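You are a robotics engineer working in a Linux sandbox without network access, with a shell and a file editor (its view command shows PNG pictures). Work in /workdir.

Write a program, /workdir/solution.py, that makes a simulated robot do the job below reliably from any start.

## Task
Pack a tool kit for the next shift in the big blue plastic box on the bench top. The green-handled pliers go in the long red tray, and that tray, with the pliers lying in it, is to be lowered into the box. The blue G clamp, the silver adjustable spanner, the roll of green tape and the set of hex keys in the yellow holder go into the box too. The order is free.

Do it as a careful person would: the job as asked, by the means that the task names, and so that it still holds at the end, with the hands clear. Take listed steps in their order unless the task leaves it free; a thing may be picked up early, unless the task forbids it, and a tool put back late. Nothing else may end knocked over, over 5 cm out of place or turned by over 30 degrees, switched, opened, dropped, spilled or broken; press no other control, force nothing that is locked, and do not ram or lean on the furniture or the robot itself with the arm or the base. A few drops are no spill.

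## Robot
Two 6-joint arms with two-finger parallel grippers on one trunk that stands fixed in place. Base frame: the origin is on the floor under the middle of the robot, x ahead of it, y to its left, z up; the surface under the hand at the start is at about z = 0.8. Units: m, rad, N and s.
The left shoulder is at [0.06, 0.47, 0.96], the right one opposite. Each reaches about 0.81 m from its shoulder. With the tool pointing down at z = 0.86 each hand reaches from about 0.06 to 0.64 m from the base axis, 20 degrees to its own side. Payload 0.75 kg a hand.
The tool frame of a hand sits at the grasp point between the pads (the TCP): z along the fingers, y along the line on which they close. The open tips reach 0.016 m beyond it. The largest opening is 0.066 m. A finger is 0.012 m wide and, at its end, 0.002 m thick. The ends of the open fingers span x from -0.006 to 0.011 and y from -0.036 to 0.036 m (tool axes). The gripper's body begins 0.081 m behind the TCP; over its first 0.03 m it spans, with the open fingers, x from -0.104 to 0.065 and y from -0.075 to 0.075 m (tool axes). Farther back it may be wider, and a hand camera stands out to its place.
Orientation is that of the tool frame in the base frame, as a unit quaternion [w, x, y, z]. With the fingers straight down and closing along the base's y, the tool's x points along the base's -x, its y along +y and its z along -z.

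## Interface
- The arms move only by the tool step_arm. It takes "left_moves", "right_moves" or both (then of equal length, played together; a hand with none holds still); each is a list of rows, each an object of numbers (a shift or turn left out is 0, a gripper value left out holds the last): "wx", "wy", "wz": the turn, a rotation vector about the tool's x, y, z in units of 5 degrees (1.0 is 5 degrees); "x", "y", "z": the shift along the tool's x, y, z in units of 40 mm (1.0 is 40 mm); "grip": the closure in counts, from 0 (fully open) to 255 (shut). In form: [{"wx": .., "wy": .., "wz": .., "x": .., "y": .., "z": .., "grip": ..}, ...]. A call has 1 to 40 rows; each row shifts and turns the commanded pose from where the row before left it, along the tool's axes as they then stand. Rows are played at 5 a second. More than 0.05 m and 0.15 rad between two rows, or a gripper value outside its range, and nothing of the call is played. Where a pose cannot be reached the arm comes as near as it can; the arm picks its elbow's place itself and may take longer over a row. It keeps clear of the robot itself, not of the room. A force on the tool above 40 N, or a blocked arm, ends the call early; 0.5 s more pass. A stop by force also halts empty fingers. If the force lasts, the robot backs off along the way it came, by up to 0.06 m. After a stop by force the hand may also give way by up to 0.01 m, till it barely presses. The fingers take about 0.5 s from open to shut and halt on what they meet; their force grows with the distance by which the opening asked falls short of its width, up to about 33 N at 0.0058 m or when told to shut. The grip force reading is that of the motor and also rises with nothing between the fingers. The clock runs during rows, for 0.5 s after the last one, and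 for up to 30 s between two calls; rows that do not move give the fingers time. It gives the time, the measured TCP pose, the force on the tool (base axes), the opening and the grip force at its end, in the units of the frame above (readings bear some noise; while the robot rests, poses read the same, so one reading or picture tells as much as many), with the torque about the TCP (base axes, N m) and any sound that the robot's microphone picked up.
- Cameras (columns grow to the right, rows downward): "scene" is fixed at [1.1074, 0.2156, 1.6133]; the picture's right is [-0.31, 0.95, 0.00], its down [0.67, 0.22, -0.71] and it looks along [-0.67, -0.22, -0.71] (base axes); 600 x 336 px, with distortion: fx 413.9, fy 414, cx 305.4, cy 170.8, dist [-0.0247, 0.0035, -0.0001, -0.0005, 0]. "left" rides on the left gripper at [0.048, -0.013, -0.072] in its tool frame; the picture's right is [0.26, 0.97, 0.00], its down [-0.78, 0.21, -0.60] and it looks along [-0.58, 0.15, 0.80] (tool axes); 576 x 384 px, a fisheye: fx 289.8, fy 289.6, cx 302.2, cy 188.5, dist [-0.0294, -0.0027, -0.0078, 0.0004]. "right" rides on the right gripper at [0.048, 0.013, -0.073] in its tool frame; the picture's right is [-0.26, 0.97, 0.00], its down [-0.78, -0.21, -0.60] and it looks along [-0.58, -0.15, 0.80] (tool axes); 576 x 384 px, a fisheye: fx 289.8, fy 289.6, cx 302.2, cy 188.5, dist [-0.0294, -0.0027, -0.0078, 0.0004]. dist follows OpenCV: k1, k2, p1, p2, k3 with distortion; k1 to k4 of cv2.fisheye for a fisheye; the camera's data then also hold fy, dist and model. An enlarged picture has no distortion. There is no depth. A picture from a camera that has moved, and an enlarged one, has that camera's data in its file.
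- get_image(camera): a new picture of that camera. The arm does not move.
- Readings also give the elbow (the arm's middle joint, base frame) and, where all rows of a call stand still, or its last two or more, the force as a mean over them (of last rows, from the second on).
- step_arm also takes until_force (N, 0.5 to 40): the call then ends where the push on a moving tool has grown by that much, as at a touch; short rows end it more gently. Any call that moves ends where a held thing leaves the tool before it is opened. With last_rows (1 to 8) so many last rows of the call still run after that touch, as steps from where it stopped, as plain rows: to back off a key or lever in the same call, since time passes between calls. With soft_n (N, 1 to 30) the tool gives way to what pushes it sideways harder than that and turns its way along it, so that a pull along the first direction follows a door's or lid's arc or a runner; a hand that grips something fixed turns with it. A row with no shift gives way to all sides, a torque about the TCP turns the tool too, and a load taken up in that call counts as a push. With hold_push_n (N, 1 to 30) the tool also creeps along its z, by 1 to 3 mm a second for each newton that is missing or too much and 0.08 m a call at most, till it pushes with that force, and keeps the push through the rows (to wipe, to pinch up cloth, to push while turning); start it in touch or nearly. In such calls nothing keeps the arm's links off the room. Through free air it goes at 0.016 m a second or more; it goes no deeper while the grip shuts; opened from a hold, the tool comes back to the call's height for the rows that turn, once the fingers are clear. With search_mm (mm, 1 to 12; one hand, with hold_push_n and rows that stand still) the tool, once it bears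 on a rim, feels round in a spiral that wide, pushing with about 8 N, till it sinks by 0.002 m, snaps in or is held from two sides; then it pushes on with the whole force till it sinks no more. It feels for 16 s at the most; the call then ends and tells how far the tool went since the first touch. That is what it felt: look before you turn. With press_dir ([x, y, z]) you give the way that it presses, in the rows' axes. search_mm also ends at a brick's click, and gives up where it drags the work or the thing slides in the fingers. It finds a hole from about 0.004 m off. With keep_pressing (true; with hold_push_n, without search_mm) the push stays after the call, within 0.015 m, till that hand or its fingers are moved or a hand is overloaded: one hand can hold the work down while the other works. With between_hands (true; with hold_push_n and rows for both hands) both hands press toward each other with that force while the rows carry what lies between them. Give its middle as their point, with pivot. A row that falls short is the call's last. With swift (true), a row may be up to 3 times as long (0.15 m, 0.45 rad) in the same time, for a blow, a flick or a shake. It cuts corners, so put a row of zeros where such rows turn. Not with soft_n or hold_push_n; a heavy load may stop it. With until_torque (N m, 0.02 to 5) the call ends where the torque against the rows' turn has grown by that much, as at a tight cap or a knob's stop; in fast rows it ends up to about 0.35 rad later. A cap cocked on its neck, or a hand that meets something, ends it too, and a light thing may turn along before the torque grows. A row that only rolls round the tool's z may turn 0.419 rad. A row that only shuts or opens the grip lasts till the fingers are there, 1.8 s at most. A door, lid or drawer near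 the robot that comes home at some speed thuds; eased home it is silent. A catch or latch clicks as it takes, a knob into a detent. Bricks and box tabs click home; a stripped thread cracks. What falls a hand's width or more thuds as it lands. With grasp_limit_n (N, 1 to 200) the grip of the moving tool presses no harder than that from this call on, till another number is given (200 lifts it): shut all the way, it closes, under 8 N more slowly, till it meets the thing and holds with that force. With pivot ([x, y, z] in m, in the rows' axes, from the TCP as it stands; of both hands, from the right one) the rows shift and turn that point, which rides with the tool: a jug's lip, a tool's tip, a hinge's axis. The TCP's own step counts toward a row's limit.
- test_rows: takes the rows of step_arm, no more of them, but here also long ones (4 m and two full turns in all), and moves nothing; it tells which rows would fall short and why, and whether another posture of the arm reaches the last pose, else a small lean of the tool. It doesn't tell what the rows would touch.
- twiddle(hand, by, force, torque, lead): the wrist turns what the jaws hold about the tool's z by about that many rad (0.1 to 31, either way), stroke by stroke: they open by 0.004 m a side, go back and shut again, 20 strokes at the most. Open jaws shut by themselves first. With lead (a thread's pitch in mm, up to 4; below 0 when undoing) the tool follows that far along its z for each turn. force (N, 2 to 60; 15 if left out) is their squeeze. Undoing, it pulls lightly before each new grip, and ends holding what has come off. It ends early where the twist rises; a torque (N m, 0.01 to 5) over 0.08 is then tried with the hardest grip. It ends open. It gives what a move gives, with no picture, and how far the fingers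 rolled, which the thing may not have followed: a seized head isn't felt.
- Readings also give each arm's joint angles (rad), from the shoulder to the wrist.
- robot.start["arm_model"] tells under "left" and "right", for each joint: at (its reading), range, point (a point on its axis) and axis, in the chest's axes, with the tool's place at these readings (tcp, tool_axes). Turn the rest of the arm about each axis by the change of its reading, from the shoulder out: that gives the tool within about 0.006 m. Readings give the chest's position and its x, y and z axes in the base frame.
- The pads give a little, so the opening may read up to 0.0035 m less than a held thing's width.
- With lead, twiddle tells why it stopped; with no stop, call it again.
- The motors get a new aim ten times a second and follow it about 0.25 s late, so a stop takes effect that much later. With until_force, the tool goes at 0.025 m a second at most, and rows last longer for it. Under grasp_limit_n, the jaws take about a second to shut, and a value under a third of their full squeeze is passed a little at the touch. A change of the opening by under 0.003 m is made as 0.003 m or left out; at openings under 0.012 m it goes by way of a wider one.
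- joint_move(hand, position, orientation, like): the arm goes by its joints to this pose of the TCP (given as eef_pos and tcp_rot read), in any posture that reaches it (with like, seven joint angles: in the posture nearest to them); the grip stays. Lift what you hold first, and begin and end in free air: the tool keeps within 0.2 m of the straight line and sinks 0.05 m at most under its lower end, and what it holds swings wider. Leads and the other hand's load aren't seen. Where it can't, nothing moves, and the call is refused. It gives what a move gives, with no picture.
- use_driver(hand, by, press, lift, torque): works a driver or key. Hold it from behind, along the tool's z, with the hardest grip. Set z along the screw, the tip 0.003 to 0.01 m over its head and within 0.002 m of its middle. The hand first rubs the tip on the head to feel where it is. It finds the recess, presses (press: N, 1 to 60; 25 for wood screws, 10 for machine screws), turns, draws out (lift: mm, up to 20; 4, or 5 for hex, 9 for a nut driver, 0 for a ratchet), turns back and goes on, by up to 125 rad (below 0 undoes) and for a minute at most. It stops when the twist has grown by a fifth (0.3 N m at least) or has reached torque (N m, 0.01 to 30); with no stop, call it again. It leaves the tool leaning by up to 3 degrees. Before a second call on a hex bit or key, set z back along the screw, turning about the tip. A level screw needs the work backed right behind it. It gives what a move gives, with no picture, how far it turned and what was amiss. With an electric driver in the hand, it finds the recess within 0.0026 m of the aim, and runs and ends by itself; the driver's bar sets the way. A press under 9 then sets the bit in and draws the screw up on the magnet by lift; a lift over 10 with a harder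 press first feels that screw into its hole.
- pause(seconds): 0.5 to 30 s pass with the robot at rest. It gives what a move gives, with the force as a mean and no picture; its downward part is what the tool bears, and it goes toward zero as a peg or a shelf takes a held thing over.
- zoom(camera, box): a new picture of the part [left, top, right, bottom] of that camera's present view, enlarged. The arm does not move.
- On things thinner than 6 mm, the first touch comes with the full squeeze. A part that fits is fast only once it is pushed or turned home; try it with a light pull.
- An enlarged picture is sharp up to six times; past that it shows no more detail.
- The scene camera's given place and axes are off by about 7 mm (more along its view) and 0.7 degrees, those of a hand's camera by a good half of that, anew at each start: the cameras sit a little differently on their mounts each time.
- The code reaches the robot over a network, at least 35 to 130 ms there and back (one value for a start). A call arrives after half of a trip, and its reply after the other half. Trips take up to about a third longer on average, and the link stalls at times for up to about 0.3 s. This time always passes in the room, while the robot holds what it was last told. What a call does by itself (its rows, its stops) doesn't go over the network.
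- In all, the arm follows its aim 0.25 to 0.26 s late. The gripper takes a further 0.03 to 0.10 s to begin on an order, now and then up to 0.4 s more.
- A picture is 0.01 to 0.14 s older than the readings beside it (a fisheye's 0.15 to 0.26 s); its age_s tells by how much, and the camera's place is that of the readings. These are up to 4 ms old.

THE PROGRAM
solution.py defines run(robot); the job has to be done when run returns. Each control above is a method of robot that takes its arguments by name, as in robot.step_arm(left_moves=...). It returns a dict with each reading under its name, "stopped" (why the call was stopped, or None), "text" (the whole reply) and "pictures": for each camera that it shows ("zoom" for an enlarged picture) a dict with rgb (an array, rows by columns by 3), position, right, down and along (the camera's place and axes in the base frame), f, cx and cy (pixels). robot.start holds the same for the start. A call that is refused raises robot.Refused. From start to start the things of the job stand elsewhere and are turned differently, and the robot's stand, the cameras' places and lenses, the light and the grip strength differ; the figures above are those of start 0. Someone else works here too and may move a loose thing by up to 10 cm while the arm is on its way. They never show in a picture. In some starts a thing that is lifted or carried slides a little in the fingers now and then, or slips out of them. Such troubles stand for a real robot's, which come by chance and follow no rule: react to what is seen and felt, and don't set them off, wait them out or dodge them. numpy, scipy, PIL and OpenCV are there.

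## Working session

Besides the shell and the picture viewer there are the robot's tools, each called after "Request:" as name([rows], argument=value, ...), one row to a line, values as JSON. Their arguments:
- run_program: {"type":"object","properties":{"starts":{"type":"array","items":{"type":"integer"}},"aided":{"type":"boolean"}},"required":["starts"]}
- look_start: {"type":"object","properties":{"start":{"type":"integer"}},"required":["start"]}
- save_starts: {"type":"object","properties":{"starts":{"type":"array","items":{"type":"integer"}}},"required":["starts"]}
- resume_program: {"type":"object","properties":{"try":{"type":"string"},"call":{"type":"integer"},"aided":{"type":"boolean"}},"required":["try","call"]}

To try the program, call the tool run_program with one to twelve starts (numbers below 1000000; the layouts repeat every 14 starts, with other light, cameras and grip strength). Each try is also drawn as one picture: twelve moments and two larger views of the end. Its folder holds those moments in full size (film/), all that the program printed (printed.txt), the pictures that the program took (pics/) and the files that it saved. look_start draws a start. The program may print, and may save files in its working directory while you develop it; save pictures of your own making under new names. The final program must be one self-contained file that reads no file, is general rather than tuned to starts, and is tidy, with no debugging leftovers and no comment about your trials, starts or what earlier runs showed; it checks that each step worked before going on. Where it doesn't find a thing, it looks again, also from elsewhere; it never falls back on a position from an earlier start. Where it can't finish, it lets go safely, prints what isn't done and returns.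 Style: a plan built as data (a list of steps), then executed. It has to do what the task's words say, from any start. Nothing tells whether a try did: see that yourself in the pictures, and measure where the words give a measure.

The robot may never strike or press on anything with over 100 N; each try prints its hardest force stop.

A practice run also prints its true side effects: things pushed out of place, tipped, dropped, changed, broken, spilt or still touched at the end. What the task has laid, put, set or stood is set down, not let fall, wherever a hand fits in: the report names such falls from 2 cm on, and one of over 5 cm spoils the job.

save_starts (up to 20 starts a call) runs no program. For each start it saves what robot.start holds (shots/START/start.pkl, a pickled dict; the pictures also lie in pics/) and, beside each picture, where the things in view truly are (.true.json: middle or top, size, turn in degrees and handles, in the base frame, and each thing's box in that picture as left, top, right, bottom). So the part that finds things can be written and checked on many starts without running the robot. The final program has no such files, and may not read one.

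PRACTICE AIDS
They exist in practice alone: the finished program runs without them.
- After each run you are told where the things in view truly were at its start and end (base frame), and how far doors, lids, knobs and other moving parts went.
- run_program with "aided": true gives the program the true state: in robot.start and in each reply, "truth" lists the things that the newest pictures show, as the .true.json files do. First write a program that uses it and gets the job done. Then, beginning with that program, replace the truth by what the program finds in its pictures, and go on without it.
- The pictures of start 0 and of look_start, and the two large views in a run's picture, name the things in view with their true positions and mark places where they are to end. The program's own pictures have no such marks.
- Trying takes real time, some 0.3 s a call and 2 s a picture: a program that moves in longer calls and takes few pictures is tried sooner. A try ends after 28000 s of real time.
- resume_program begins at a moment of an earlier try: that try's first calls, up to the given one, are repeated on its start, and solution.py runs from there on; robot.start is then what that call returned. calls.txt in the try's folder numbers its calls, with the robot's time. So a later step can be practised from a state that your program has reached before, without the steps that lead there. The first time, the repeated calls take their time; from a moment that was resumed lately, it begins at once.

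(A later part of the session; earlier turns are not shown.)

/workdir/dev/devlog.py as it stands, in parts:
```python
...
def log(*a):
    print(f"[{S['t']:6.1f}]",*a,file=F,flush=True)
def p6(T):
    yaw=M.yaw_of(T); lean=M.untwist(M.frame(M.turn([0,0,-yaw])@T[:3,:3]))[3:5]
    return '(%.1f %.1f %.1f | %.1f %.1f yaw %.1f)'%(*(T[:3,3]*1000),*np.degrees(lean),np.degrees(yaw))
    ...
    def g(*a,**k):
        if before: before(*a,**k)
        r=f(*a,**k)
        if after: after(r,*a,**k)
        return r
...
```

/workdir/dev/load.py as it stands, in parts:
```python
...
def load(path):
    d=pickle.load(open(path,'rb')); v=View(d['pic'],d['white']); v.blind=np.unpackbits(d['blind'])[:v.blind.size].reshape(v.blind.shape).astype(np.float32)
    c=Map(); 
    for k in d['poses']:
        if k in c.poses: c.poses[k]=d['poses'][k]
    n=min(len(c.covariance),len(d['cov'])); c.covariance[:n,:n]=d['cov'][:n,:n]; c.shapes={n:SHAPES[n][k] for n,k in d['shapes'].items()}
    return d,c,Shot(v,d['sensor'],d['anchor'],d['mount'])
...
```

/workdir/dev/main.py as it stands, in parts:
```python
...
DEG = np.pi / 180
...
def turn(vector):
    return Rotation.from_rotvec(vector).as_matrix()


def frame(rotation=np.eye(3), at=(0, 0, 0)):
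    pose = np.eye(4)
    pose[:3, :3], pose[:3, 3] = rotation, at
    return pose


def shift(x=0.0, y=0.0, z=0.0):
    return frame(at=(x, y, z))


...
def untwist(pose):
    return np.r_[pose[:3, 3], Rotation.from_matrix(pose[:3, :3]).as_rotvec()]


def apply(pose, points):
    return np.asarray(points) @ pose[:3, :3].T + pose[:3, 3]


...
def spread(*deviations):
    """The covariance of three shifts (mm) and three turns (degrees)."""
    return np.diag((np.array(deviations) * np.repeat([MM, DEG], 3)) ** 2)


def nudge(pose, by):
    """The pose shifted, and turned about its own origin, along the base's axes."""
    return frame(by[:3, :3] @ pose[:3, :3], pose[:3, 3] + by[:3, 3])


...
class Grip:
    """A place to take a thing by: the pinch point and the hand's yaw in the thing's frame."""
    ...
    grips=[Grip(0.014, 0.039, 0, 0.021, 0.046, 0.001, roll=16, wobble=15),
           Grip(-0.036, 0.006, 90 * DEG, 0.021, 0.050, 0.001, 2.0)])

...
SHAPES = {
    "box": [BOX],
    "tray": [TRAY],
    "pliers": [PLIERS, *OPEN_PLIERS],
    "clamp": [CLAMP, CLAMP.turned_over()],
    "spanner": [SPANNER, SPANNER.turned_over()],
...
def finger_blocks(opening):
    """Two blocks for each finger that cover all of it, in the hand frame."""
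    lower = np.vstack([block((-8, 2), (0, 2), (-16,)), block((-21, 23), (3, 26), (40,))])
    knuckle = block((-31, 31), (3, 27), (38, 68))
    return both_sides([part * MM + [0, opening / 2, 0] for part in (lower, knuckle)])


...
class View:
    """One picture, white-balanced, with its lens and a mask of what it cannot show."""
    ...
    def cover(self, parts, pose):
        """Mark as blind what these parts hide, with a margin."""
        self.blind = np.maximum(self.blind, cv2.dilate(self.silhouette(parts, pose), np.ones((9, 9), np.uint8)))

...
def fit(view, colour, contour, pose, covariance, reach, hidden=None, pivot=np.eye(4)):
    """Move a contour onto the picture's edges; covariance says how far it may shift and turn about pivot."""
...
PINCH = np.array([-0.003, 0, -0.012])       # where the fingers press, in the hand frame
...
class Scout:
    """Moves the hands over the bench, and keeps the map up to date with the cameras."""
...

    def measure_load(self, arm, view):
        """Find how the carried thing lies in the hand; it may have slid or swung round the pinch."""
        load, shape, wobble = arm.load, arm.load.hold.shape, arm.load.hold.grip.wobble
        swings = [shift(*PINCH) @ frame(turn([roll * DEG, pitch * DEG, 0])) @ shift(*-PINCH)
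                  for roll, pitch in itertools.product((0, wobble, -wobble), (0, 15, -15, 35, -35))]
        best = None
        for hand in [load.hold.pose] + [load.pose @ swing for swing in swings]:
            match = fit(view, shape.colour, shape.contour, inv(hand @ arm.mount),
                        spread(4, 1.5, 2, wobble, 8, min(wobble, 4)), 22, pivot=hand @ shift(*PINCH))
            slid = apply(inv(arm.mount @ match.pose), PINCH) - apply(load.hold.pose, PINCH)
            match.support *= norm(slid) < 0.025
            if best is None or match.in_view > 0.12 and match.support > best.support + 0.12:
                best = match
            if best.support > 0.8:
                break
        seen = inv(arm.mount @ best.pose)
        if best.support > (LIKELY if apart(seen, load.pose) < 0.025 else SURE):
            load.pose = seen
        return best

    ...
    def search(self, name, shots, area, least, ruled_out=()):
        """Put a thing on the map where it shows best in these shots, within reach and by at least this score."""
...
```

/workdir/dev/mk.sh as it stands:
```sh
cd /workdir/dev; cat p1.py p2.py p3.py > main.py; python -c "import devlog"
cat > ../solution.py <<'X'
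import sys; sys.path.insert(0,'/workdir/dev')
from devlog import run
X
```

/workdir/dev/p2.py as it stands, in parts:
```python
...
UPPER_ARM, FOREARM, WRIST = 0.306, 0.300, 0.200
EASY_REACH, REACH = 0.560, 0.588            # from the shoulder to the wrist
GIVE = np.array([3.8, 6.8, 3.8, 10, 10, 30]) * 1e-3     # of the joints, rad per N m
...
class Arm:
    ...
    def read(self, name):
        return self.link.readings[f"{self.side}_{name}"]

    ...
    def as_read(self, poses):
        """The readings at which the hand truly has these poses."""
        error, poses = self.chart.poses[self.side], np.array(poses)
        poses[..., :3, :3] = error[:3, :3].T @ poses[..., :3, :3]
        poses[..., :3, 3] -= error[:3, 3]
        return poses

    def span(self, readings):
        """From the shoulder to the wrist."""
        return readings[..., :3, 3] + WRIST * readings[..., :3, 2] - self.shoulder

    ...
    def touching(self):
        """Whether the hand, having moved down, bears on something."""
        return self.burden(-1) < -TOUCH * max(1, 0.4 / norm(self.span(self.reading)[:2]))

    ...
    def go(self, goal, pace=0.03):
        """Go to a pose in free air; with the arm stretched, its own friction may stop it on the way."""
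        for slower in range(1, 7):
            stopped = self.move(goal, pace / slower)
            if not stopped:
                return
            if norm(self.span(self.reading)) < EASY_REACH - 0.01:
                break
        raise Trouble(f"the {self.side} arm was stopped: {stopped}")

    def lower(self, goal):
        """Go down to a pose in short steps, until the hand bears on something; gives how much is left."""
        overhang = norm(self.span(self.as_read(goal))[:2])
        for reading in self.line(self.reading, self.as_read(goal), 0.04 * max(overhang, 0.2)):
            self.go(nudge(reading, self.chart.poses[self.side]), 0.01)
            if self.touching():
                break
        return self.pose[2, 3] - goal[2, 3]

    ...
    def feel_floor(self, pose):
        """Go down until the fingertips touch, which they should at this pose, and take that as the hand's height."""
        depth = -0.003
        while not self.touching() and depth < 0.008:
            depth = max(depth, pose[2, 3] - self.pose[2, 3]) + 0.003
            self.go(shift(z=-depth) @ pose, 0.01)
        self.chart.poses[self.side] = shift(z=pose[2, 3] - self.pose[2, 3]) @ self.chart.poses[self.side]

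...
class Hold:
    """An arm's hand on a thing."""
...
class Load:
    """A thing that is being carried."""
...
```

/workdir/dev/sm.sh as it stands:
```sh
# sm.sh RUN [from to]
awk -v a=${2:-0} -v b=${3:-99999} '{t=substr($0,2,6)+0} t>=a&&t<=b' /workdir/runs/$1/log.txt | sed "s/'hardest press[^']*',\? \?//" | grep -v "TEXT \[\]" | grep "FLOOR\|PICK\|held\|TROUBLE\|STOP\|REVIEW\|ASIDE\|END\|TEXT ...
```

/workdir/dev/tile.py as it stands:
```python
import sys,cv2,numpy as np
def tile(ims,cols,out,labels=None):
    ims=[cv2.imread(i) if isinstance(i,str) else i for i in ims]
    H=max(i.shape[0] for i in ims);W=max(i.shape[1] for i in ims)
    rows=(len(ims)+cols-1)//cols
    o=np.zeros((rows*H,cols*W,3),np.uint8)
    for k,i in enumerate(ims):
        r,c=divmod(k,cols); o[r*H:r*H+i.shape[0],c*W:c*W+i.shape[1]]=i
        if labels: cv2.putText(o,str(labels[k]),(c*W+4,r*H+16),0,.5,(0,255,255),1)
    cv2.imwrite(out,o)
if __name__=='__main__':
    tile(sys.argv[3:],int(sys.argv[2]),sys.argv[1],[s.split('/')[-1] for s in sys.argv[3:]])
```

View /workdir/dev/t.png

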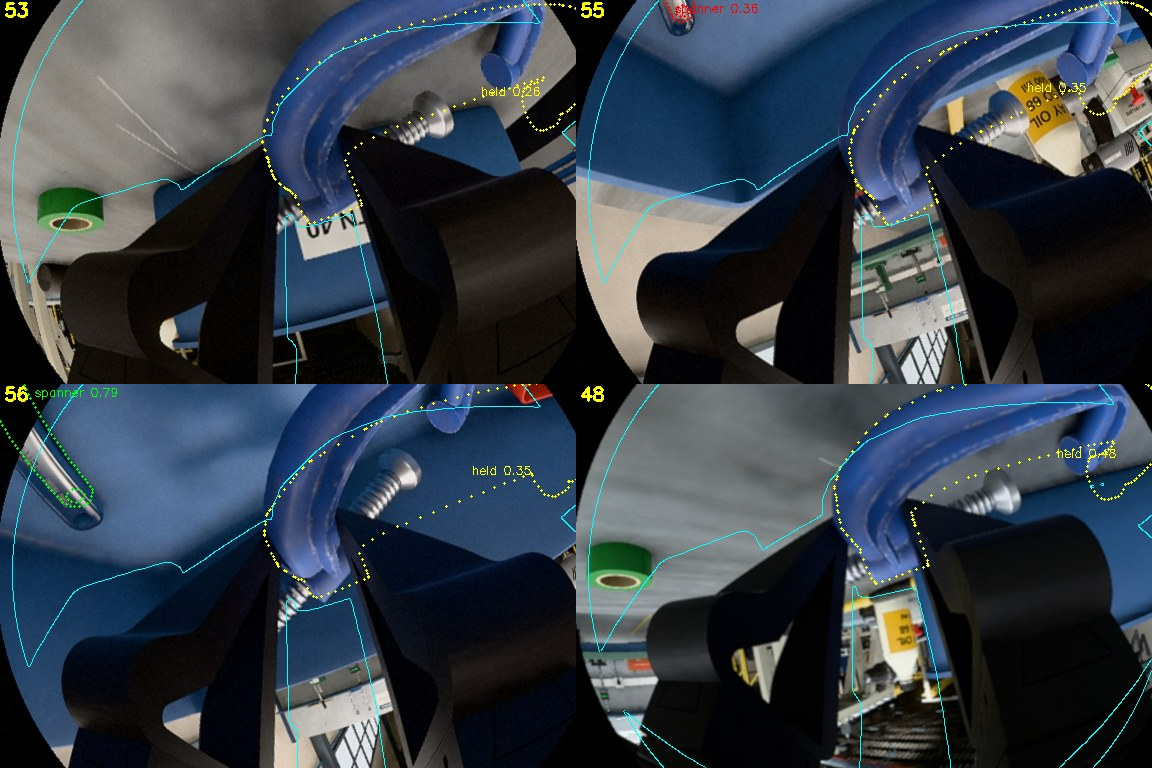

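```bash
cd /workdir/dev; cat load.py | head -40; cat > w1.py <<'E'
import sys,pickle,itertools,glob,re
import numpy as np,cv2
from main import *
from devlog import p6
def shots(run):
    for f in sorted(glob.glob(f'../runs/{run}/shots/*.pkl')):
        d=pickle.load(open(f,'rb'))
        if d['sensor'] in d['loads'] and d['loads'][d['sensor']][0]=='clamp': yield f,d
for run in sys.argv[1:]:
    first=None
    for f,d in shots(run):
        name,pose,k,w=d['loads'][d['sensor']]; shape=SHAPES[name][k]
        v=View(d['pic'],d['white']); v.cover(finger_blocks(w),inv(d['mount']))
        res=[]
        for r,p,y in itertools.product((0,15,-15,30,-30),(0,20,-20),(0,12,-12)):
            hand=pose@shift(*PINCH)@frame(turn(np.array([r,p,y])*DEG))@shift(*-PINCH)
            m=fit(v,shape.colour,shape.contour,inv(hand@d['mount']),spread(4,1.5,2,10,8,8),22,pivot=hand@shift(*PINCH))
            res.append((m.support*(m.in_view>.15),m))
        s,m=max(res,key=lambda t:t[0]); seen=inv(d['mount']@m.pose)
        rel=inv(pose)@seen
        world=nudge(d['anchor'],d['poses'][d['sensor']])@inv(seen)
        print(run,f[-7:-4],f'{s:.2f}/{m.in_view:.2f}','rel rot',np.degrees(untwist(rel)[3:]).round(),'slid',(1000*(apply(rel,PINCH)-PINCH)).round(),'world',p6(world), 'truez',d['truth'].get('clamp',{}).get('foot_top_z'),flush=True)
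E
timeout 550 python w1.py 020_start13 019_start3 019_start4 020_start8 020_start9
```

```text
from main import *
import pickle,glob
from tile import tile
np.set_printoptions(suppress=True,linewidth=200,precision=2)
def load(path):
    d=pickle.load(open(path,'rb')); v=View(d['pic'],d['white']); v.blind=np.unpackbits(d['blind'])[:v.blind.size].reshape(v.blind.shape).astype(np.float32)
    c=Map(); 
    for k in d['poses']:
        if k in c.poses: c.poses[k]=d['poses'][k]
    n=min(len(c.covariance),len(d['cov'])); c.covariance[:n,:n]=d['cov'][:n,:n]; c.shapes={n:SHAPES[n][k] for n,k in d['shapes'].items()}
    return d,c,Shot(v,d['sensor'],d['anchor'],d['mount'])
def tpose(t,name):
    P=flat(*t['centre'][:2],t['yaw']*DEG,max(t['foot_top_z'][0],.8))
    return P@shift(y=.0075) if name=='pliers' else P
def crop(shot,shape,pose,scale=None,colour=False,size=300,draw=True):
    v=shot.view; eye=inv(pose)[:3,3]; pts,ways=shape.contour(eye,.003); uv=v.pixels(apply(pose,pts))
    d,found,inv_,_=v.edges(shape.colour,pose,pts,ways,3); slack=max(1.5,1.2*MM*v.f/norm(eye))
    lo,hi=uv.min(0),uv.max(0); c=(lo+hi)/2; k=size/((hi-lo).max()*1.3)
    A=np.array([[k,0,size/2-k*c[0]],[0,k,size/2-k*c[1]]])
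    src=v.picture['rgb'][...,::-1] if not colour else cv2.cvtColor(cv2.normalize(v.colour(shape.colour),None,0,255,cv2.NORM_MINMAX).astype(np.uint8),cv2.COLOR_GRAY2BGR)
    im=cv2.warpAffine(np.ascontiguousarray(src),A,(size,size),flags=cv2.INTER_CUBIC)
    if draw:
      for u,f,i,dd in zip(uv,found,inv_,d):
        p=A@[*u,1]; cv2.circle(im,(int(p[0]),int(p[1])),1,(255,255,0) if not i else (0,255,0) if f and abs(dd)<slack else (0,255,255) if f else (0,0,255),-1)
    return im
020_start13 053 0.90/0.55 rel rot [ 10.   6. -15.] slid [-0.  2.  4.] world (493.8 -289.9 827.3 | -6.8 17.8 yaw -167.3) truez [0.797, 0.884]
020_start13 055 0.90/0.55 rel rot [ 10.   5. -14.] slid [0. 3. 3.] world (561.0 -22.9 955.9 | -6.5 16.4 yaw 83.8) truez [0.932, 1.001]
020_start13 056 0.54/0.44 rel rot [ 28.  -7. -19.] slid [ 1. -0. -0.] world (560.6 -25.1 848.4 | 3.6 33.0 yaw 76.9) truez [0.796, 0.912]
020_start13 061 0.71/0.63 rel rot [-9. -0. 14.] slid [1. 2. 6.] world (551.8 -4.1 811.1 | 16.6 0.9 yaw 71.4) truez [0.795, 0.853]
020_start13 067 0.67/0.57 rel rot [-16.   2.   8.] slid [ 5. -3.  1.] world (543.1 -3.5 812.6 | 15.6 -1.7 yaw 73.8) truez [0.797, 0.854]
020_start13 095 0.74/0.60 rel rot [ 0. -0.  0.] slid [-0. -0.  0.] world (542.5 -12.4 806.0 | -2.5 2.2 yaw 63.7) truez [0.803, 0.84]
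020_start13 101 0.59/0.55 rel rot [-6. -3. 13.] slid [ 4.  3. -0.] world (530.7 -26.7 819.1 | 10.5 3.7 yaw 58.0) truez [0.799, 0.855]
020_start13 107 0.68/0.54 rel rot [-6. -4. 12.] slid [4. 0. 1.] world (519.6 -33.4 819.8 | 9.1 4.3 yaw 52.4) truez [0.799, 0.856]
020_start13 115 0.82/0.56 rel rot [ 11.   2. -10.] slid [0. 1. 4.] world (516.0 -34.2 825.5 | -6.2 15.2 yaw 55.8) truez [0.797, 0.877]
020_start13 117 0.84/0.56 rel rot [12.  1. -9.] slid [2. 1. 2.] world (549.3 -32.5 956.9 | -2.8 14.1 yaw 96.9) truez [0.932, 1.008]
020_start13 118 0.73/0.55 rel rot [13.  1. -8.] slid [ 3. -0.  0.] world (549.8 -33.8 847.2 | -1.8 15.6 yaw 96.1) truez [0.819, 0.9]
020_start13 119 0.93/0.52 rel rot [ 6.  4. -7.] slid [1. 0. 2.] world (554.8 -28.2 812.3 | -6.4 7.2 yaw 96.1) truez [0.799, 0.852]
019_start3 048 0.92/0.57 rel rot [  7.   5. -14.] slid [-1.  1.  5.] world (483.3 -250.7 826.5 | -6.0 15.2 yaw -178.9) truez [0.798, 0.881]
019_start3 050 0.86/0.56 rel rot [  7.   5. -14.] slid [-0.  1.  5.] world (565.2 34.5 958.4 | -6.7 13.7 yaw 102.7) truez [0.934, 0.995]
019_start3 051 0.72/0.54 rel rot [  9.   3. -13.] slid [3. 0. 0.] world (556.0 35.5 850.0 | -5.6 14.5 yaw 101.4) truez [0.824, 0.887]
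019_start3 052 0.83/0.53 rel rot [  2.   3. -11.] slid [0. 1. 5.] world (564.4 40.8 813.5 | -5.6 6.6 yaw 102.8) truez [0.802, 0.839]
019_start4 048 0.86/0.72 rel rot [-13.  -1.  10.] slid [4. 0. 3.] world (338.9 -183.6 823.2 | -2.6 17.3 yaw -8.3) truez [0.795, 0.879]
019_start4 050 0.83/0.72 rel rot [-13.  -1.  10.] slid [ 4. -1.  2.] world (526.2 14.7 952.8 | -0.1 17.3 yaw -45.0) truez [0.923, 1.009]
019_start4 051 0.74/0.72 rel rot [-13.  -1.  10.] slid [ 4. -0.  3.] world (525.5 18.0 845.4 | -0.5 17.0 yaw -45.0) truez [0.813, 0.903]
019_start4 052 0.73/0.64 rel rot [0. 0. 0.] slid [-0.  0.  0.] world (529.5 17.6 813.7 | -3.5 6.3 yaw -45.1) truez [0.8, 0.851]
020_start8 048 0.87/0.53 rel rot [ 10.   1. -11.] slid [ 0. -1.  8.] world (545.4 -287.3 817.3 | -0.2 14.4 yaw 160.1) truez [0.793, 0.869]
020_start8 053 1.00/0.27 rel rot [ 2. -1.  1.] slid [-1. -0.  0.] world (553.4 -295.0 816.8 | 12.5 -4.8 yaw 150.9) truez [0.798, 0.861]
020_start8 055 0.88/0.31 rel rot [-2. -1. -1.] slid [-1.  0.  1.] world (512.9 -107.6 967.3 | 1.8 -7.7 yaw -8.3) truez [0.927, 1.009]
020_start8 056 0.89/0.29 rel rot [-12.   7.  -6.] slid [4. 1. 4.] world (522.7 -108.8 862.2 | -8.6 1.4 yaw -11.5) truez [0.82, 0.894]
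020_start8 057 0.96/0.29 rel rot [-1. -1. -1.] slid [-1.  0.  0.] world (519.9 -103.9 816.3 | -1.2 -0.6 yaw -9.6) truez [0.798, 0.846]
020_start9 063 0.98/0.43 rel rot [-22.  13.  -7.] slid [-1. -2.  3.] world (362.0 -258.3 829.1 | -6.0 18.0 yaw -178.9) truez [0.794, 0.888]
020_start9 065 0.97/0.42 rel rot [-22.  13.  -7.] slid [-1. -2.  3.] world (426.4 -19.1 954.5 | -4.7 16.8 yaw 72.4) truez [0.925, 1.016]
020_start9 066 0.93/0.43 rel rot [-22.  14.  -7.] slid [-1. -2.  3.] world (423.6 -23.0 842.3 | -4.3 17.5 yaw 72.3) truez [0.809, 0.901]
020_start9 067 0.85/0.42 rel rot [ 0. -0. -0.] slid [ 0. -0.  0.] world (428.7 -14.8 809.1 | -3.2 3.6 yaw 73.4) truez [0.801, 0.845]
```

```bash
cd /workdir/dev; cp main.py main_020.py; python - <<'E'
s=open('p3.py').read()
old=s[s.index("    def measure_load"):s.index("            slid = apply(inv(arm.mount @ match.pose)")]
new='''    def measure_load(self, arm, view):
        """Find how the carried thing lies in the hand; it may have slid or swung round the pinch."""
        load, shape, grip = arm.load, arm.load.hold.shape, arm.load.hold.grip
        pivot = frame(turn([0, 0, grip.yaw]), apply(load.pose, PINCH))
        swings = [pivot @ frame(turn([roll * DEG, pitch * DEG, 0])) @ inv(pivot)
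                  for roll, pitch in itertools.product((0, grip.wobble, -grip.wobble), (0, 15, -15, 35, -35))]
        best = None
        for hand in [load.hold.pose] + [swing @ load.pose for swing in swings]:
            match = fit(view, shape.colour, shape.contour, inv(hand @ arm.mount),
                        spread(4, 1.5, 2.5, grip.wobble, 8, min(grip.wobble, 4)), 22, pivot=pivot)
'''
s=s.replace(old,new)
open('p3.py','w').write(s)
s=open('p1.py').read()
s=s.replace("Grip(-0.036, 0.006, 90 * DEG, 0.021, 0.050, 0.001, 2.0)]","Grip(-0.036, 0.006, 90 * DEG, 0.021, 0.050, 0.001, 2.0, wobble=15)]")
open('p1.py','w').write(s)
s=open('p2.py').read()
s=s.replace("if norm(self.span(self.reading)) < EASY_REACH - 0.01:","if norm(self.span(self.reading)) < STRETCHED:")
s=s.replace("EASY_REACH, REACH = 0.560, 0.588            # from the shoulder to the wrist","STRETCHED, EASY_REACH, REACH = 0.520, 0.560, 0.588      # from the shoulder to the wrist")
s=s.replace("""        overhang = norm(self.span(self.as_read(goal))[:2])
        for reading in self.line(self.reading, self.as_read(goal), 0.04 * max(overhang, 0.2)):
""","""        for reading in self.line(self.reading, self.as_read(goal), self.soft_step(goal)):
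""")
s=s.replace('''    def lower(self, goal):''','''    def soft_step(self, pose):
        """A step down that the joints can take up without pressing hard; they give more the farther out the hand is."""
        return max(0.075 * norm(self.span(self.as_read(pose))[:2]) ** 2, 0.005)

    def lower(self, goal):''')
s=s.replace("""        depth = -0.003
        while not self.touching() and depth < 0.008:
            depth = max(depth, pose[2, 3] - self.pose[2, 3]) + 0.003
""","""        depth = -0.005
        while not self.touching() and depth < 0.008:
            depth = max(depth, pose[2, 3] - self.pose[2, 3]) + min(0.4 * self.soft_step(pose), 0.003)
""")
open('p2.py','w').write(s)
E
sh mk.sh; cat > w2.py <<'E'
import sys,pickle,glob,re,types,importlib
import numpy as np
import main as N, main_020 as O
from devlog import p6
from numpy.linalg import inv,norm
def holdposes(run):
    out=[];cur=None
    for l in open(f'../runs/{run}/log.txt'):
        m=re.search(r'PICK (.*) (left|right) cost \S+ hand \((\S+) (\S+) (\S+) \| (\S+) (\S+) yaw (\S+)\)',l)
        if m:
            x,y,z,a,b,c=map(float,m.groups()[2:]); cur=[m.group(1),N.frame(N.turn([0,0,c*N.DEG])@N.turn([a*N.DEG,b*N.DEG,0]),np.array([x,y,z])/1000),[]]; out.append(cur)
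        m=re.search(r'v(\d+) held',l)
        if m: cur[2].append(int(m.group(1)))
    return out
stats={}
for run in sys.argv[1:]:
    for name,hp,views in holdposes(run):
        line=[]
        for M in (O,N):
            load=None;res=[]
            for n in views:
                d=pickle.load(open(f'../runs/{run}/shots/{n:03d}.pkl','rb')); _,pose,k,w=d['loads'][d['sensor']]; shape=M.SHAPES[name][k]
                pinch=M.apply(hp,M.PINCH)
                grips=shape.grips or [M.Grip(0,0,0,.0025,.013,.003)]
                grip=min(grips,key=lambda g:norm(pinch[:2]-[g.x,g.y]))
                if load is None: load=M.Load(M.Hold(None,name,shape,grip,hp,0),hp,w,None,{})
                v=M.View(d['pic'],d['white']); v.cover(M.finger_blocks(w),inv(d['mount']))
                arm=types.SimpleNamespace(load=load,mount=d['mount'])
                m=M.Scout.measure_load(None,arm,v)
                W=M.nudge(d['anchor'],d['poses'][d['sensor']])@inv(load.pose); t=d['truth'].get(name)
                low=M.apply(W,shape.corners)[:,2].min()
                res.append((m.support,(low-t['foot_top_z'][0])*1000))
            line.append(res); stats.setdefault((name,M.__name__),[]).extend(res)
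        a,b=(np.array(x).reshape(-1,2) for x in line)
        if len(a) and (np.abs(a-b).max(0)>[.15,6]).any(): print(run,name,views[0],' '.join(f'{s:.2f}/{z:.0f}' for s,z in a),'=>',' '.join(f'{s:.2f}/{z:.0f}' for s,z in b),flush=True)
for k,v in sorted(stats.items()):
    v=np.array(v); print(k,len(v),'mean %.3f'%v[:,0].mean(),'<.5:',(v[:,0]<.5).sum(),'low err pct',np.percentile(v[:,1],[0,10,50,90,100]).round())
E
(python w2.py $(cd ../runs; ls -d 019_*) > w2a.txt 2>&1 &) ; python w2.py $(cd ../runs; ls -d 020_*) > w2b.txt 2>&1; sleep 5; cat w2a.txt w2b.txt
```

```text
019_start1 clamp 54 0.78/29 0.79/34 0.75/38 0.76/2 => 0.96/8 0.90/7 0.75/38 0.66/-1
019_start3 clamp 48 0.34/39 0.58/36 0.57/37 0.36/20 => 0.90/5 0.85/3 0.72/4 0.84/2
019_start4 clamp 48 0.62/43 0.43/44 0.43/48 0.67/21 => 0.86/3 0.82/5 0.74/8 0.74/5
019_start5 clamp 47 0.94/8 0.42/92 0.45/77 0.93/11 => 0.96/7 0.80/22 0.85/17 0.67/-47
('clamp', 'main') 24 mean 0.821 <.5: 0 low err pct [-47.   2.   7.  19.  38.]
('clamp', 'main_020') 24 mean 0.688 <.5: 6 low err pct [ 2.  6. 20. 47. 92.]
('hex keys', 'main') 24 mean 0.939 <.5: 0 low err pct [-4.  0.  2.  4.  8.]
('hex keys', 'main_020') 24 mean 0.939 <.5: 0 low err pct [-3.  0.  2.  5.  8.]
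('pliers', 'main') 30 mean 0.928 <.5: 0 low err pct [-3. -1.  1.  3.  6.]
('pliers', 'main_020') 30 mean 0.929 <.5: 0 low err pct [-3. -1.  1.  3.  6.]
('spanner', 'main') 24 mean 0.860 <.5: 0 low err pct [-12.  -6.  -1.   3.   8.]
('spanner', 'main_020') 24 mean 0.860 <.5: 0 low err pct [-11.  -6.  -1.   4.   8.]
('tape', 'main') 24 mean 0.899 <.5: 0 low err pct [-6. -3. -0.  3.  4.]
('tape', 'main_020') 24 mean 0.898 <.5: 0 low err pct [-6. -3. -0.  3.  4.]
('tray', 'main') 26 mean 0.978 <.5: 0 low err pct [-4. -3.  1.  7. 11.]
('tray', 'main_020') 26 mean 0.977 <.5: 0 low err pct [-4. -3.  1.  7. 11.]
020_start11 spanner 42 0.71/-3 0.83/8 0.87/-18 0.78/3 => 0.71/-4 0.82/8 0.62/23 0.79/2
020_start11 clamp 57 0.55/45 0.79/14 0.83/12 0.82/13 => 0.96/6 0.80/14 0.82/12 0.82/13
020_start12 spanner 38 0.68/1 0.87/4 0.79/1 0.71/-1 => 0.69/1 0.85/4 0.79/0 0.81/-8
020_start13 clamp 53 0.25/39 0.37/34 0.31/71 => 0.89/3 0.87/-2 0.74/1
020_start13 clamp 61 0.57/31 => 0.32/31
020_start13 clamp 101 0.41/29 => 0.62/29
020_start13 clamp 107 0.40/28 => 0.68/28
020_start13 clamp 115 0.47/38 0.52/35 0.33/39 0.53/20 => 0.76/5 0.83/5 0.71/6 0.91/2
020_start8 clamp 48 0.49/39 => 0.86/4
020_start9 clamp 63 0.77/39 0.68/34 0.51/38 0.84/3 => 0.98/8 0.93/4 0.93/7 0.84/3
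('clamp', 'main') 42 mean 0.832 <.5: 1 low err pct [-3.  1.  5. 28. 36.]
('clamp', 'main_020') 42 mean 0.716 <.5: 9 low err pct [-3.  2. 13. 39. 71.]
('hex keys', 'main') 32 mean 0.941 <.5: 0 low err pct [-4. -1.  2.  4.  6.]
('hex keys', 'main_020') 32 mean 0.936 <.5: 0 low err pct [-4. -1.  2.  4.  6.]
('pliers', 'main') 40 mean 0.917 <.5: 0 low err pct [-3. -2.  0.  2.  3.]
('pliers', 'main_020') 40 mean 0.917 <.5: 0 low err pct [-3. -2.  0.  2.  3.]
('spanner', 'main') 33 mean 0.835 <.5: 0 low err pct [-10.  -6.  -0.   4.  23.]
('spanner', 'main_020') 33 mean 0.839 <.5: 0 low err pct [-18.  -6.  -0.   3.   8.]
('tape', 'main') 32 mean 0.940 <.5: 0 low err pct [-6. -5.  1.  6. 10.]
('tape', 'main_020') 32 mean 0.944 <.5: 0 low err pct [-6. -5.  1.  6. 10.]
('tray', 'main') 34 mean 0.999 <.5: 0 low err pct [-3. -1.  4. 10. 18.]
('tray', 'main_020') 34 mean 1.000 <.5: 0 low err pct [-3. -1.  4. 10. 18.]
```

Request:
run_program(starts=[13,17,18,23,22,19,15,24], aided=true)

```text
start 13: the program ran to its end; ended at 1794 s after 1025 calls; force stops 0; side effects: g clamp was dropped, not set down; g clamp was let fall 6 cm into its place; picture: runs/021_start13/film.png
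truly, at the start (base frame, m): pliers middle [0.521, 0.412, 0.808], turned 128.0 degrees; pin tray middle [0.519, 0.273, 0.812], turned 1.0 degrees; parts tote middle [0.473, 0.001, 0.86], turned 4.0 degrees; g clamp middle [0.481, -0.287, 0.813], turned -173.0 degrees; adjustable spanner middle [0.398, -0.418, 0.808], turned -164.0 degrees; insulating tape middle [0.704, -0.208, 0.809], turned 44.0 degrees; hex key set middle [0.722, 0.328, 0.814], turned -6.0 degrees
truly, at the end (base frame, m): pliers middle [0.466, 0.148, 0.816], turned -177.0 degrees; pin tray middle [0.453, 0.139, 0.816], turned 3.0 degrees; parts tote middle [0.473, 0.002, 0.86], turned 4.0 degrees; g clamp middle [0.487, -0.189, 0.89], turned -58.0 degrees; adjustable spanner middle [0.441, -0.109, 0.812], turned 155.0 degrees; insulating tape middle [0.545, 0.004, 0.813], turned 29.0 degrees; hex key set middle [0.428, 0.022, 0.818], turned -101.0 degrees
Trouble: the clamp slipped out of the fingers.
Trouble: the clamp cannot be found.
Trouble: the clamp cannot be found.
Trouble: the clamp cannot be reached.
Trouble: the clamp cannot be reached.
Trouble: the clamp cannot be reached.
Trouble: the clamp cannot be found.
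Trouble: the clamp cannot be found.
Trouble: the clamp cannot be found.
Not done: the clamp into the box.

start 17: the program ran to its end; ended at 562 s after 398 calls; force stops 0; side effects: none; picture: runs/021_start17/film.png
truly, at the start (base frame, m): pliers middle [0.453, 0.511, 0.808], turned -101.0 degrees; pin tray middle [0.419, 0.267, 0.812], turned 175.0 degrees; parts tote middle [0.439, 0.011, 0.86], turned -83.0 degrees; g clamp middle [0.476, -0.253, 0.813], turned 174.0 degrees; adjustable spanner middle [0.482, -0.469, 0.808], turned -8.0 degrees; insulating tape middle [0.684, -0.221, 0.809], turned -117.0 degrees; hex key set middle [0.695, 0.325, 0.814], turned -23.0 degrees
truly, at the end (base frame, m): pliers middle [0.302, -0.023, 0.816], turned 95.0 degrees; pin tray middle [0.294, -0.012, 0.816], turned 95.0 degrees; parts tote middle [0.439, 0.011, 0.86], turned -83.0 degrees; g clamp middle [0.522, -0.053, 0.817], turned 6.0 degrees; adjustable spanner middle [0.367, -0.013, 0.812], turned 97.0 degrees; insulating tape middle [0.445, 0.086, 0.813], turned -49.0 degrees; hex key set middle [0.553, 0.072, 0.818], turned 7.0 degrees
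Trouble: the clamp slipped out of the fingers.
The kit is packed.

start 18: the program ran to its end; ended at 645 s after 437 calls; force stops 4, the hardest at 40 N; side effects: none; picture: runs/021_start18/film.png
truly, at the start (base frame, m): pliers middle [0.422, 0.413, 0.808], turned 179.0 degrees; pin tray middle [0.458, 0.309, 0.812], turned 4.0 degrees; parts tote middle [0.505, 0.05, 0.86], turned -90.0 degrees; g clamp middle [0.349, -0.182, 0.813], turned -7.0 degrees; adjustable spanner middle [0.39, -0.395, 0.808], turned 16.0 degrees; insulating tape middle [0.74, -0.279, 0.809], turned -41.0 degrees; hex key set middle [0.684, 0.315, 0.814], turned 28.0 degrees
truly, at the end (base frame, m): pliers middle [0.518, 0.128, 0.816], turned -1.0 degrees; pin tray middle [0.532, 0.135, 0.816], turned 178.0 degrees; parts tote middle [0.504, 0.056, 0.86], turned -91.0 degrees; g clamp middle [0.543, 0.02, 0.818], turned -1.0 degrees; adjustable spanner middle [0.413, 0.015, 0.812], turned 36.0 degrees; insulating tape middle [0.423, 0.037, 0.827], turned 22.0 degrees; hex key set middle [0.367, 0.065, 0.818], turned -134.0 degrees
Trouble: the clamp slipped out of the fingers.
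The kit is packed.

start 23: the program ran to its end; ended at 625 s after 459 calls; force stops 0; side effects: none; picture: runs/021_start23/film.png
truly, at the start (base frame, m): pliers middle [0.317, 0.561, 0.808], turned -177.0 degrees; pin tray middle [0.497, 0.328, 0.812], turned -177.0 degrees; parts tote middle [0.358, 0.057, 0.86], turned 178.0 degrees; g clamp middle [0.357, -0.261, 0.813], turned -179.0 degrees; adjustable spanner middle [0.315, -0.371, 0.808], turned 179.0 degrees; insulating tape middle [0.612, -0.1, 0.809], turned -167.0 degrees; hex key set middle [0.526, 0.421, 0.814], turned -27.0 degrees; oil bottle cap middle [0.72, 0.182, 1.003], turned -90.0 degrees
truly, at the end (base frame, m): pliers middle [0.37, 0.181, 0.816], turned 178.0 degrees; pin tray middle [0.361, 0.172, 0.816], turned 178.0 degrees; parts tote middle [0.358, 0.057, 0.86], turned 178.0 degrees; g clamp middle [0.285, -0.012, 0.817], turned -105.0 degrees; adjustable spanner middle [0.38, -0.017, 0.812], turned -61.0 degrees; insulating tape middle [0.45, -0.005, 0.813], turned -180.0 degrees; hex key set middle [0.418, 0.08, 0.818], turned -17.0 degrees
truly, parts that move: emergency stop slides from 0 (shut) to 8 (open) mm: -0 at the start, -0 to -0 on the way, -0 at the end
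The kit is packed.

start 22: the program ran to its end; ended at 846 s after 521 calls; force stops 0; side effects: g clamp was let fall 5 cm into its place; insulating tape was let fall 3 cm into its place; picture: runs/021_start22/film.png
truly, at the start (base frame, m): pliers middle [0.401, 0.509, 0.808], turned 180.0 degrees; pin tray middle [0.435, 0.329, 0.812], turned -91.0 degrees; parts tote middle [0.45, -0.01, 0.86], turned -99.0 degrees; g clamp middle [0.547, -0.285, 0.813], turned 157.0 degrees; adjustable spanner middle [0.541, -0.437, 0.808], turned 177.0 degrees; insulating tape middle [0.754, -0.375, 0.809], turned -129.0 degrees; hex key set middle [0.65, 0.38, 0.814], turned -34.0 degrees
truly, at the end (base frame, m): pliers middle [0.312, 0.0, 0.816], turned 79.0 degrees; pin tray middle [0.307, 0.013, 0.816], turned -100.0 degrees; parts tote middle [0.448, -0.013, 0.86], turned -100.0 degrees; g clamp middle [0.529, -0.171, 0.89], turned -74.0 degrees; adjustable spanner middle [0.375, -0.009, 0.812], turned -104.0 degrees; insulating tape middle [0.57, -0.003, 0.813], turned -94.0 degrees; hex key set middle [0.482, 0.024, 0.818], turned -8.0 degrees
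Trouble: the clamp slipped out of the fingers.
Trouble: the clamp cannot be reached.
Trouble: the clamp cannot be reached.
Trouble: the clamp cannot be reached.
Trouble: the clamp cannot be reached.
Trouble: the clamp cannot be reached.
Trouble: the clamp cannot be reached.
Trouble: the clamp cannot be reached.
Trouble: the clamp cannot be reached.
Not done: the clamp into the box.

start 19: the program ran to its end; ended at 600 s after 388 calls; force stops 0; side effects: none; picture: runs/021_start19/film.png
truly, at the start (base frame, m): pliers middle [0.443, 0.501, 0.808], turned -109.0 degrees; pin tray middle [0.377, 0.279, 0.812], turned -10.0 degrees; parts tote middle [0.44, 0.028, 0.86], turned -90.0 degrees; g clamp middle [0.33, -0.222, 0.813], turned 6.0 degrees; adjustable spanner middle [0.372, -0.429, 0.808], turned -20.0 degrees; insulating tape middle [0.637, -0.207, 0.809], turned -144.0 degrees; hex key set middle [0.584, 0.317, 0.814], turned -167.0 degrees
truly, at the end (base frame, m): pliers middle [0.504, 0.123, 0.816], turned -178.0 degrees; pin tray middle [0.494, 0.115, 0.816], turned -179.0 degrees; parts tote middle [0.44, 0.028, 0.86], turned -90.0 degrees; g clamp middle [0.314, 0.055, 0.817], turned 92.0 degrees; adjustable spanner middle [0.489, -0.039, 0.812], turned 161.0 degrees; insulating tape middle [0.463, 0.041, 0.813], turned -136.0 degrees; hex key set middle [0.55, 0.001, 0.818], turned 150.0 degrees
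The kit is packed.

start 15: the program ran to its end; ended at 812 s after 543 calls; force stops 1, the hardest at 45 N; side effects: none; picture: runs/021_start15/film.png
truly, at the start (base frame, m): pliers middle [0.316, 0.437, 0.808], turned 178.0 degrees; pin tray middle [0.404, 0.348, 0.812], turned -8.0 degrees; parts tote middle [0.442, 0.067, 0.86], turned -1.0 degrees; g clamp middle [0.447, -0.216, 0.813], turned -6.0 degrees; adjustable spanner middle [0.461, -0.373, 0.808], turned 157.0 degrees; insulating tape middle [0.702, -0.161, 0.809], turned 83.0 degrees; hex key set middle [0.675, 0.278, 0.814], turned 3.0 degrees
truly, at the end (base frame, m): pliers middle [0.423, 0.166, 0.816], turned 2.0 degrees; pin tray middle [0.444, 0.17, 0.816], turned 178.0 degrees; parts tote middle [0.442, 0.067, 0.86], turned -1.0 degrees; g clamp middle [0.356, 0.036, 0.819], turned 89.0 degrees; adjustable spanner middle [0.396, 0.009, 0.812], turned -92.0 degrees; hex key set middle [0.522, -0.071, 0.818], turned -61.0 degrees
truly, parts that move: emergency stop slides from 0 (shut) to 8 (open) mm: -0 at the start, -0 to -0 on the way, -0 at the end; line stop button slides from 0 (shut) to 6 (open) mm: -0 at the start, -0 to -0 on the way, -0 at the end
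Trouble: the pliers slipped out of the fingers.
Trouble: the pliers did not stay in the tray.
Trouble: the hex keys slipped out of the fingers.
The kit is packed.

start 24: the program ran to its end; ended at 716 s after 497 calls; force stops 7, the hardest at 40 N; side effects: none; picture: runs/021_start24/film.png
truly, at the start (base frame, m): pliers middle [0.373, 0.433, 0.808], turned 167.0 degrees; pin tray middle [0.435, 0.293, 0.812], turned -179.0 degrees; parts tote middle [0.49, 0.05, 0.86], turned -90.0 degrees; g clamp middle [0.408, -0.197, 0.813], turned 10.0 degrees; adjustable spanner middle [0.376, -0.387, 0.808], turned -32.0 degrees; insulating tape middle [0.652, -0.157, 0.809], turned 179.0 degrees; hex key set middle [0.689, 0.27, 0.814], turned -3.0 degrees
truly, at the end (base frame, m): pliers middle [0.551, 0.141, 0.816], turned 180.0 degrees; pin tray middle [0.541, 0.133, 0.816], turned 180.0 degrees; parts tote middle [0.49, 0.05, 0.86], turned -90.0 degrees; g clamp middle [0.381, 0.057, 0.824], turned 89.0 degrees; adjustable spanner middle [0.398, 0.032, 0.812], turned 90.0 degrees; insulating tape middle [0.501, 0.052, 0.813], turned -152.0 degrees; hex key set middle [0.576, -0.009, 0.818], turned -30.0 degrees
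Trouble: the tray is no longer where it was.
Trouble: the right arm was stopped: stopped in row 5 (right hand): the force on the tool passed its limit at 40 N (the readings are from after the stop); the commanded pose is now the measured one.
Trouble: the hex keys slipped out of the fingers.
The kit is packed.
```

View /workdir/runs/021_start22/film.png

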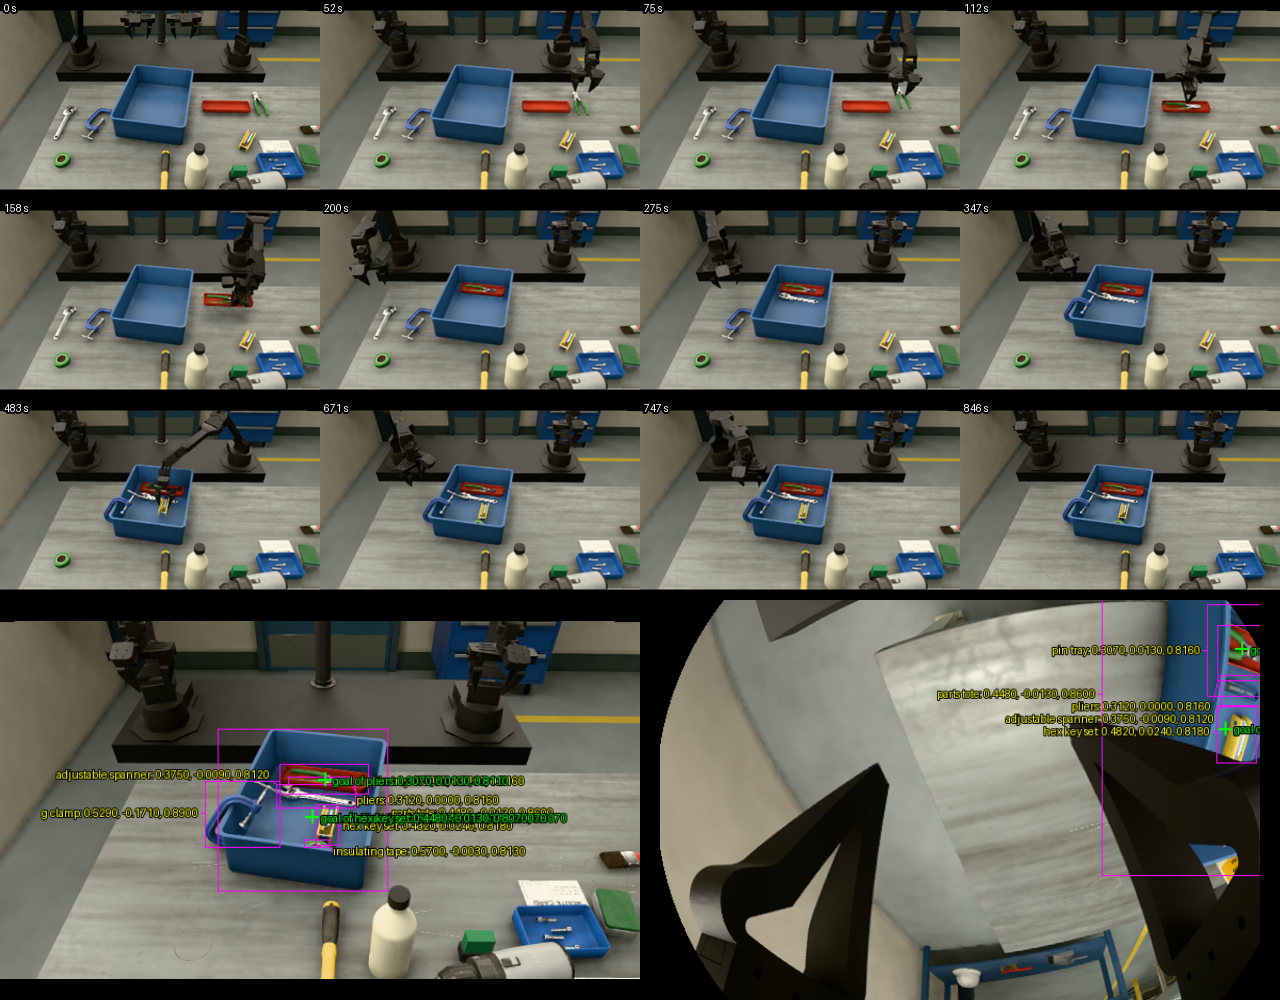

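```bash
cd /workdir/runs; for r in 021_start13 021_start22 021_start17 021_start18; do echo == $r; n=$(grep -n "TROUBLE the clamp slipped" $r/log.txt | head -1 | cut -d: -f1); m=$(head -$n $r/log.txt | grep -n "PICK clamp" | tail -1 | cut -d: -f1); sed -n "${m}p" $r/log.txt | sed 's/armerr.*//'; sed -n "${m},${n}p" $r/log.txt | sed -n '/grip 255/,$p' | grep -v "track\|seek" | sed 's/; the commanded.*//' | cut -c1-165 | head -16; done
```

```text
== 021_start13
[ 338.3] PICK clamp right cost 3.83 hand (-36.0 11.0 18.5 | -0.0 -38.0 yaw -90.0) 
[ 370.4]    #273 r2 F [-12  -1   4] w 22.4 grip 255 gf 28.0
[ 372.6]    #274 r8 F [  2   1 -14] w 21.1 -> (522.3 -293.7 858.9 | 0.1 -38.8 yaw 96.9) miss [-1.5 -0.8 -8.2] 0.3 L481 b17.8/5.5
[ 373.7]   v53 held 0.83/0.51 in hand (-6.0 31.9 -31.3 | 30.2 13.8 yaw 98.3) world (487.5 -283.7 823.3 | -8.7 17.6 yaw -170.5)
[ 373.7] LAY
[ 373.7] CHOSE clamp 0 (84.0 -24.0 5.0 | 0.0 0.0 yaw 75.0) L 556
[ 377.5]    #277 r13 F [  1   1 -14] w 17.9 -> (521.0 -294.4 1011.0 | 0.1 -38.6 yaw 97.1) miss [ 1.8  0.7 -0.6] 0.4 L524 b17.9/5.6
[ 381.6]    TEXT ['stopped in row 16 (right hand): the held thing left the tool
[ 381.6] TROUBLE the clamp slipped out of the fingers
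== 021_start22
[ 276.3] PICK clamp right cost 4.61 hand (-37.7 11.0 20.1 | 6.8 -38.1 yaw -87.2) 
[ 307.4]    #220 r2 F [ 9  1 -1] w 22.2 grip 255 gf 24.8
[ 309.7]    #221 r8 F [ -2   0 -14] w 21.0 -> (579.0 -314.2 859.7 | 6.7 -38.9 yaw 68.9) miss [ 0.4 -1.1 -2.4] 1.0 L495 b17.5/5.3
[ 310.7]   v47 held 0.88/0.58 in hand (-8.8 28.5 -38.6 | 31.6 20.0 yaw 98.5) world (554.9 -289.2 825.4 | -8.0 17.9 yaw 161.8)
[ 310.7] LAY
[ 310.7] CHOSE clamp 0 (24.0 -120.0 5.0 | 0.0 0.0 yaw 0.0) L 555
[ 314.9]    #224 r13 F [ -2   1 -14] w 11.8 -> (579.8 -315.5 1015.7 | 6.1 -38.5 yaw 69.8) miss [ 0.1 -0.8 -2.1] 0.4 L533 b17.6/5.3
[ 318.7]    TEXT ['stopped in row 14 (right hand): the held thing left the tool
[ 318.7] TROUBLE the clamp slipped out of the fingers
== 021_start17
[ 290.3] PICK clamp right cost 4.78 hand (-37.7 11.0 20.1 | 6.8 -38.1 yaw -87.2) 
[ 321.1]    #234 r2 F [0 1 4] w 21.8 grip 255 gf 33.3
[ 323.5]    TEXT ['stopped in row 8 (right hand): the held thing left the tool
[ 323.5] TROUBLE the clamp slipped out of the fingers
== 021_start18
[ 301.6] PICK clamp right cost 3.93 hand (-36.0 1.0 18.5 | 0.0 -38.0 yaw 90.0) 
[ 349.3]    #242 r2 F [4 0 6] w 21.6 grip 255 gf 33.0
[ 351.6]    #243 r8 F [  0   1 -17] w 21.6 -> (308.0 -174.1 857.7 | 0.2 -37.4 yaw 82.6) miss [-3.2 -1.4 -7. ] 1.3 L304 b20.8/6.4
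[ 352.6]   v48 held 0.90/0.38 in hand (-12.0 -36.3 -13.5 | -37.1 -0.5 yaw -89.9) world (340.7 -181.3 832.6 | -0.6 0.6 yaw -7.1)
[ 352.6] LAY
[ 352.6] CHOSE clamp 1 (-36.0 -24.0 5.0 | 0.0 0.0 yaw -135.0) L 582
[ 355.9]    #246 r11 F [ 7  7 -9] w 21.6 -> (305.1 -175.2 978.0 | 1.2 -36.5 yaw 82.6) miss [-0.3  1.5  2.7] 0.5 L352 b22.2/7.8
[ 357.8]    TEXT ['stopped in row 4 (right hand): the held thing left the tool
[ 357.8] TROUBLE the clamp slipped out of the fingers
```

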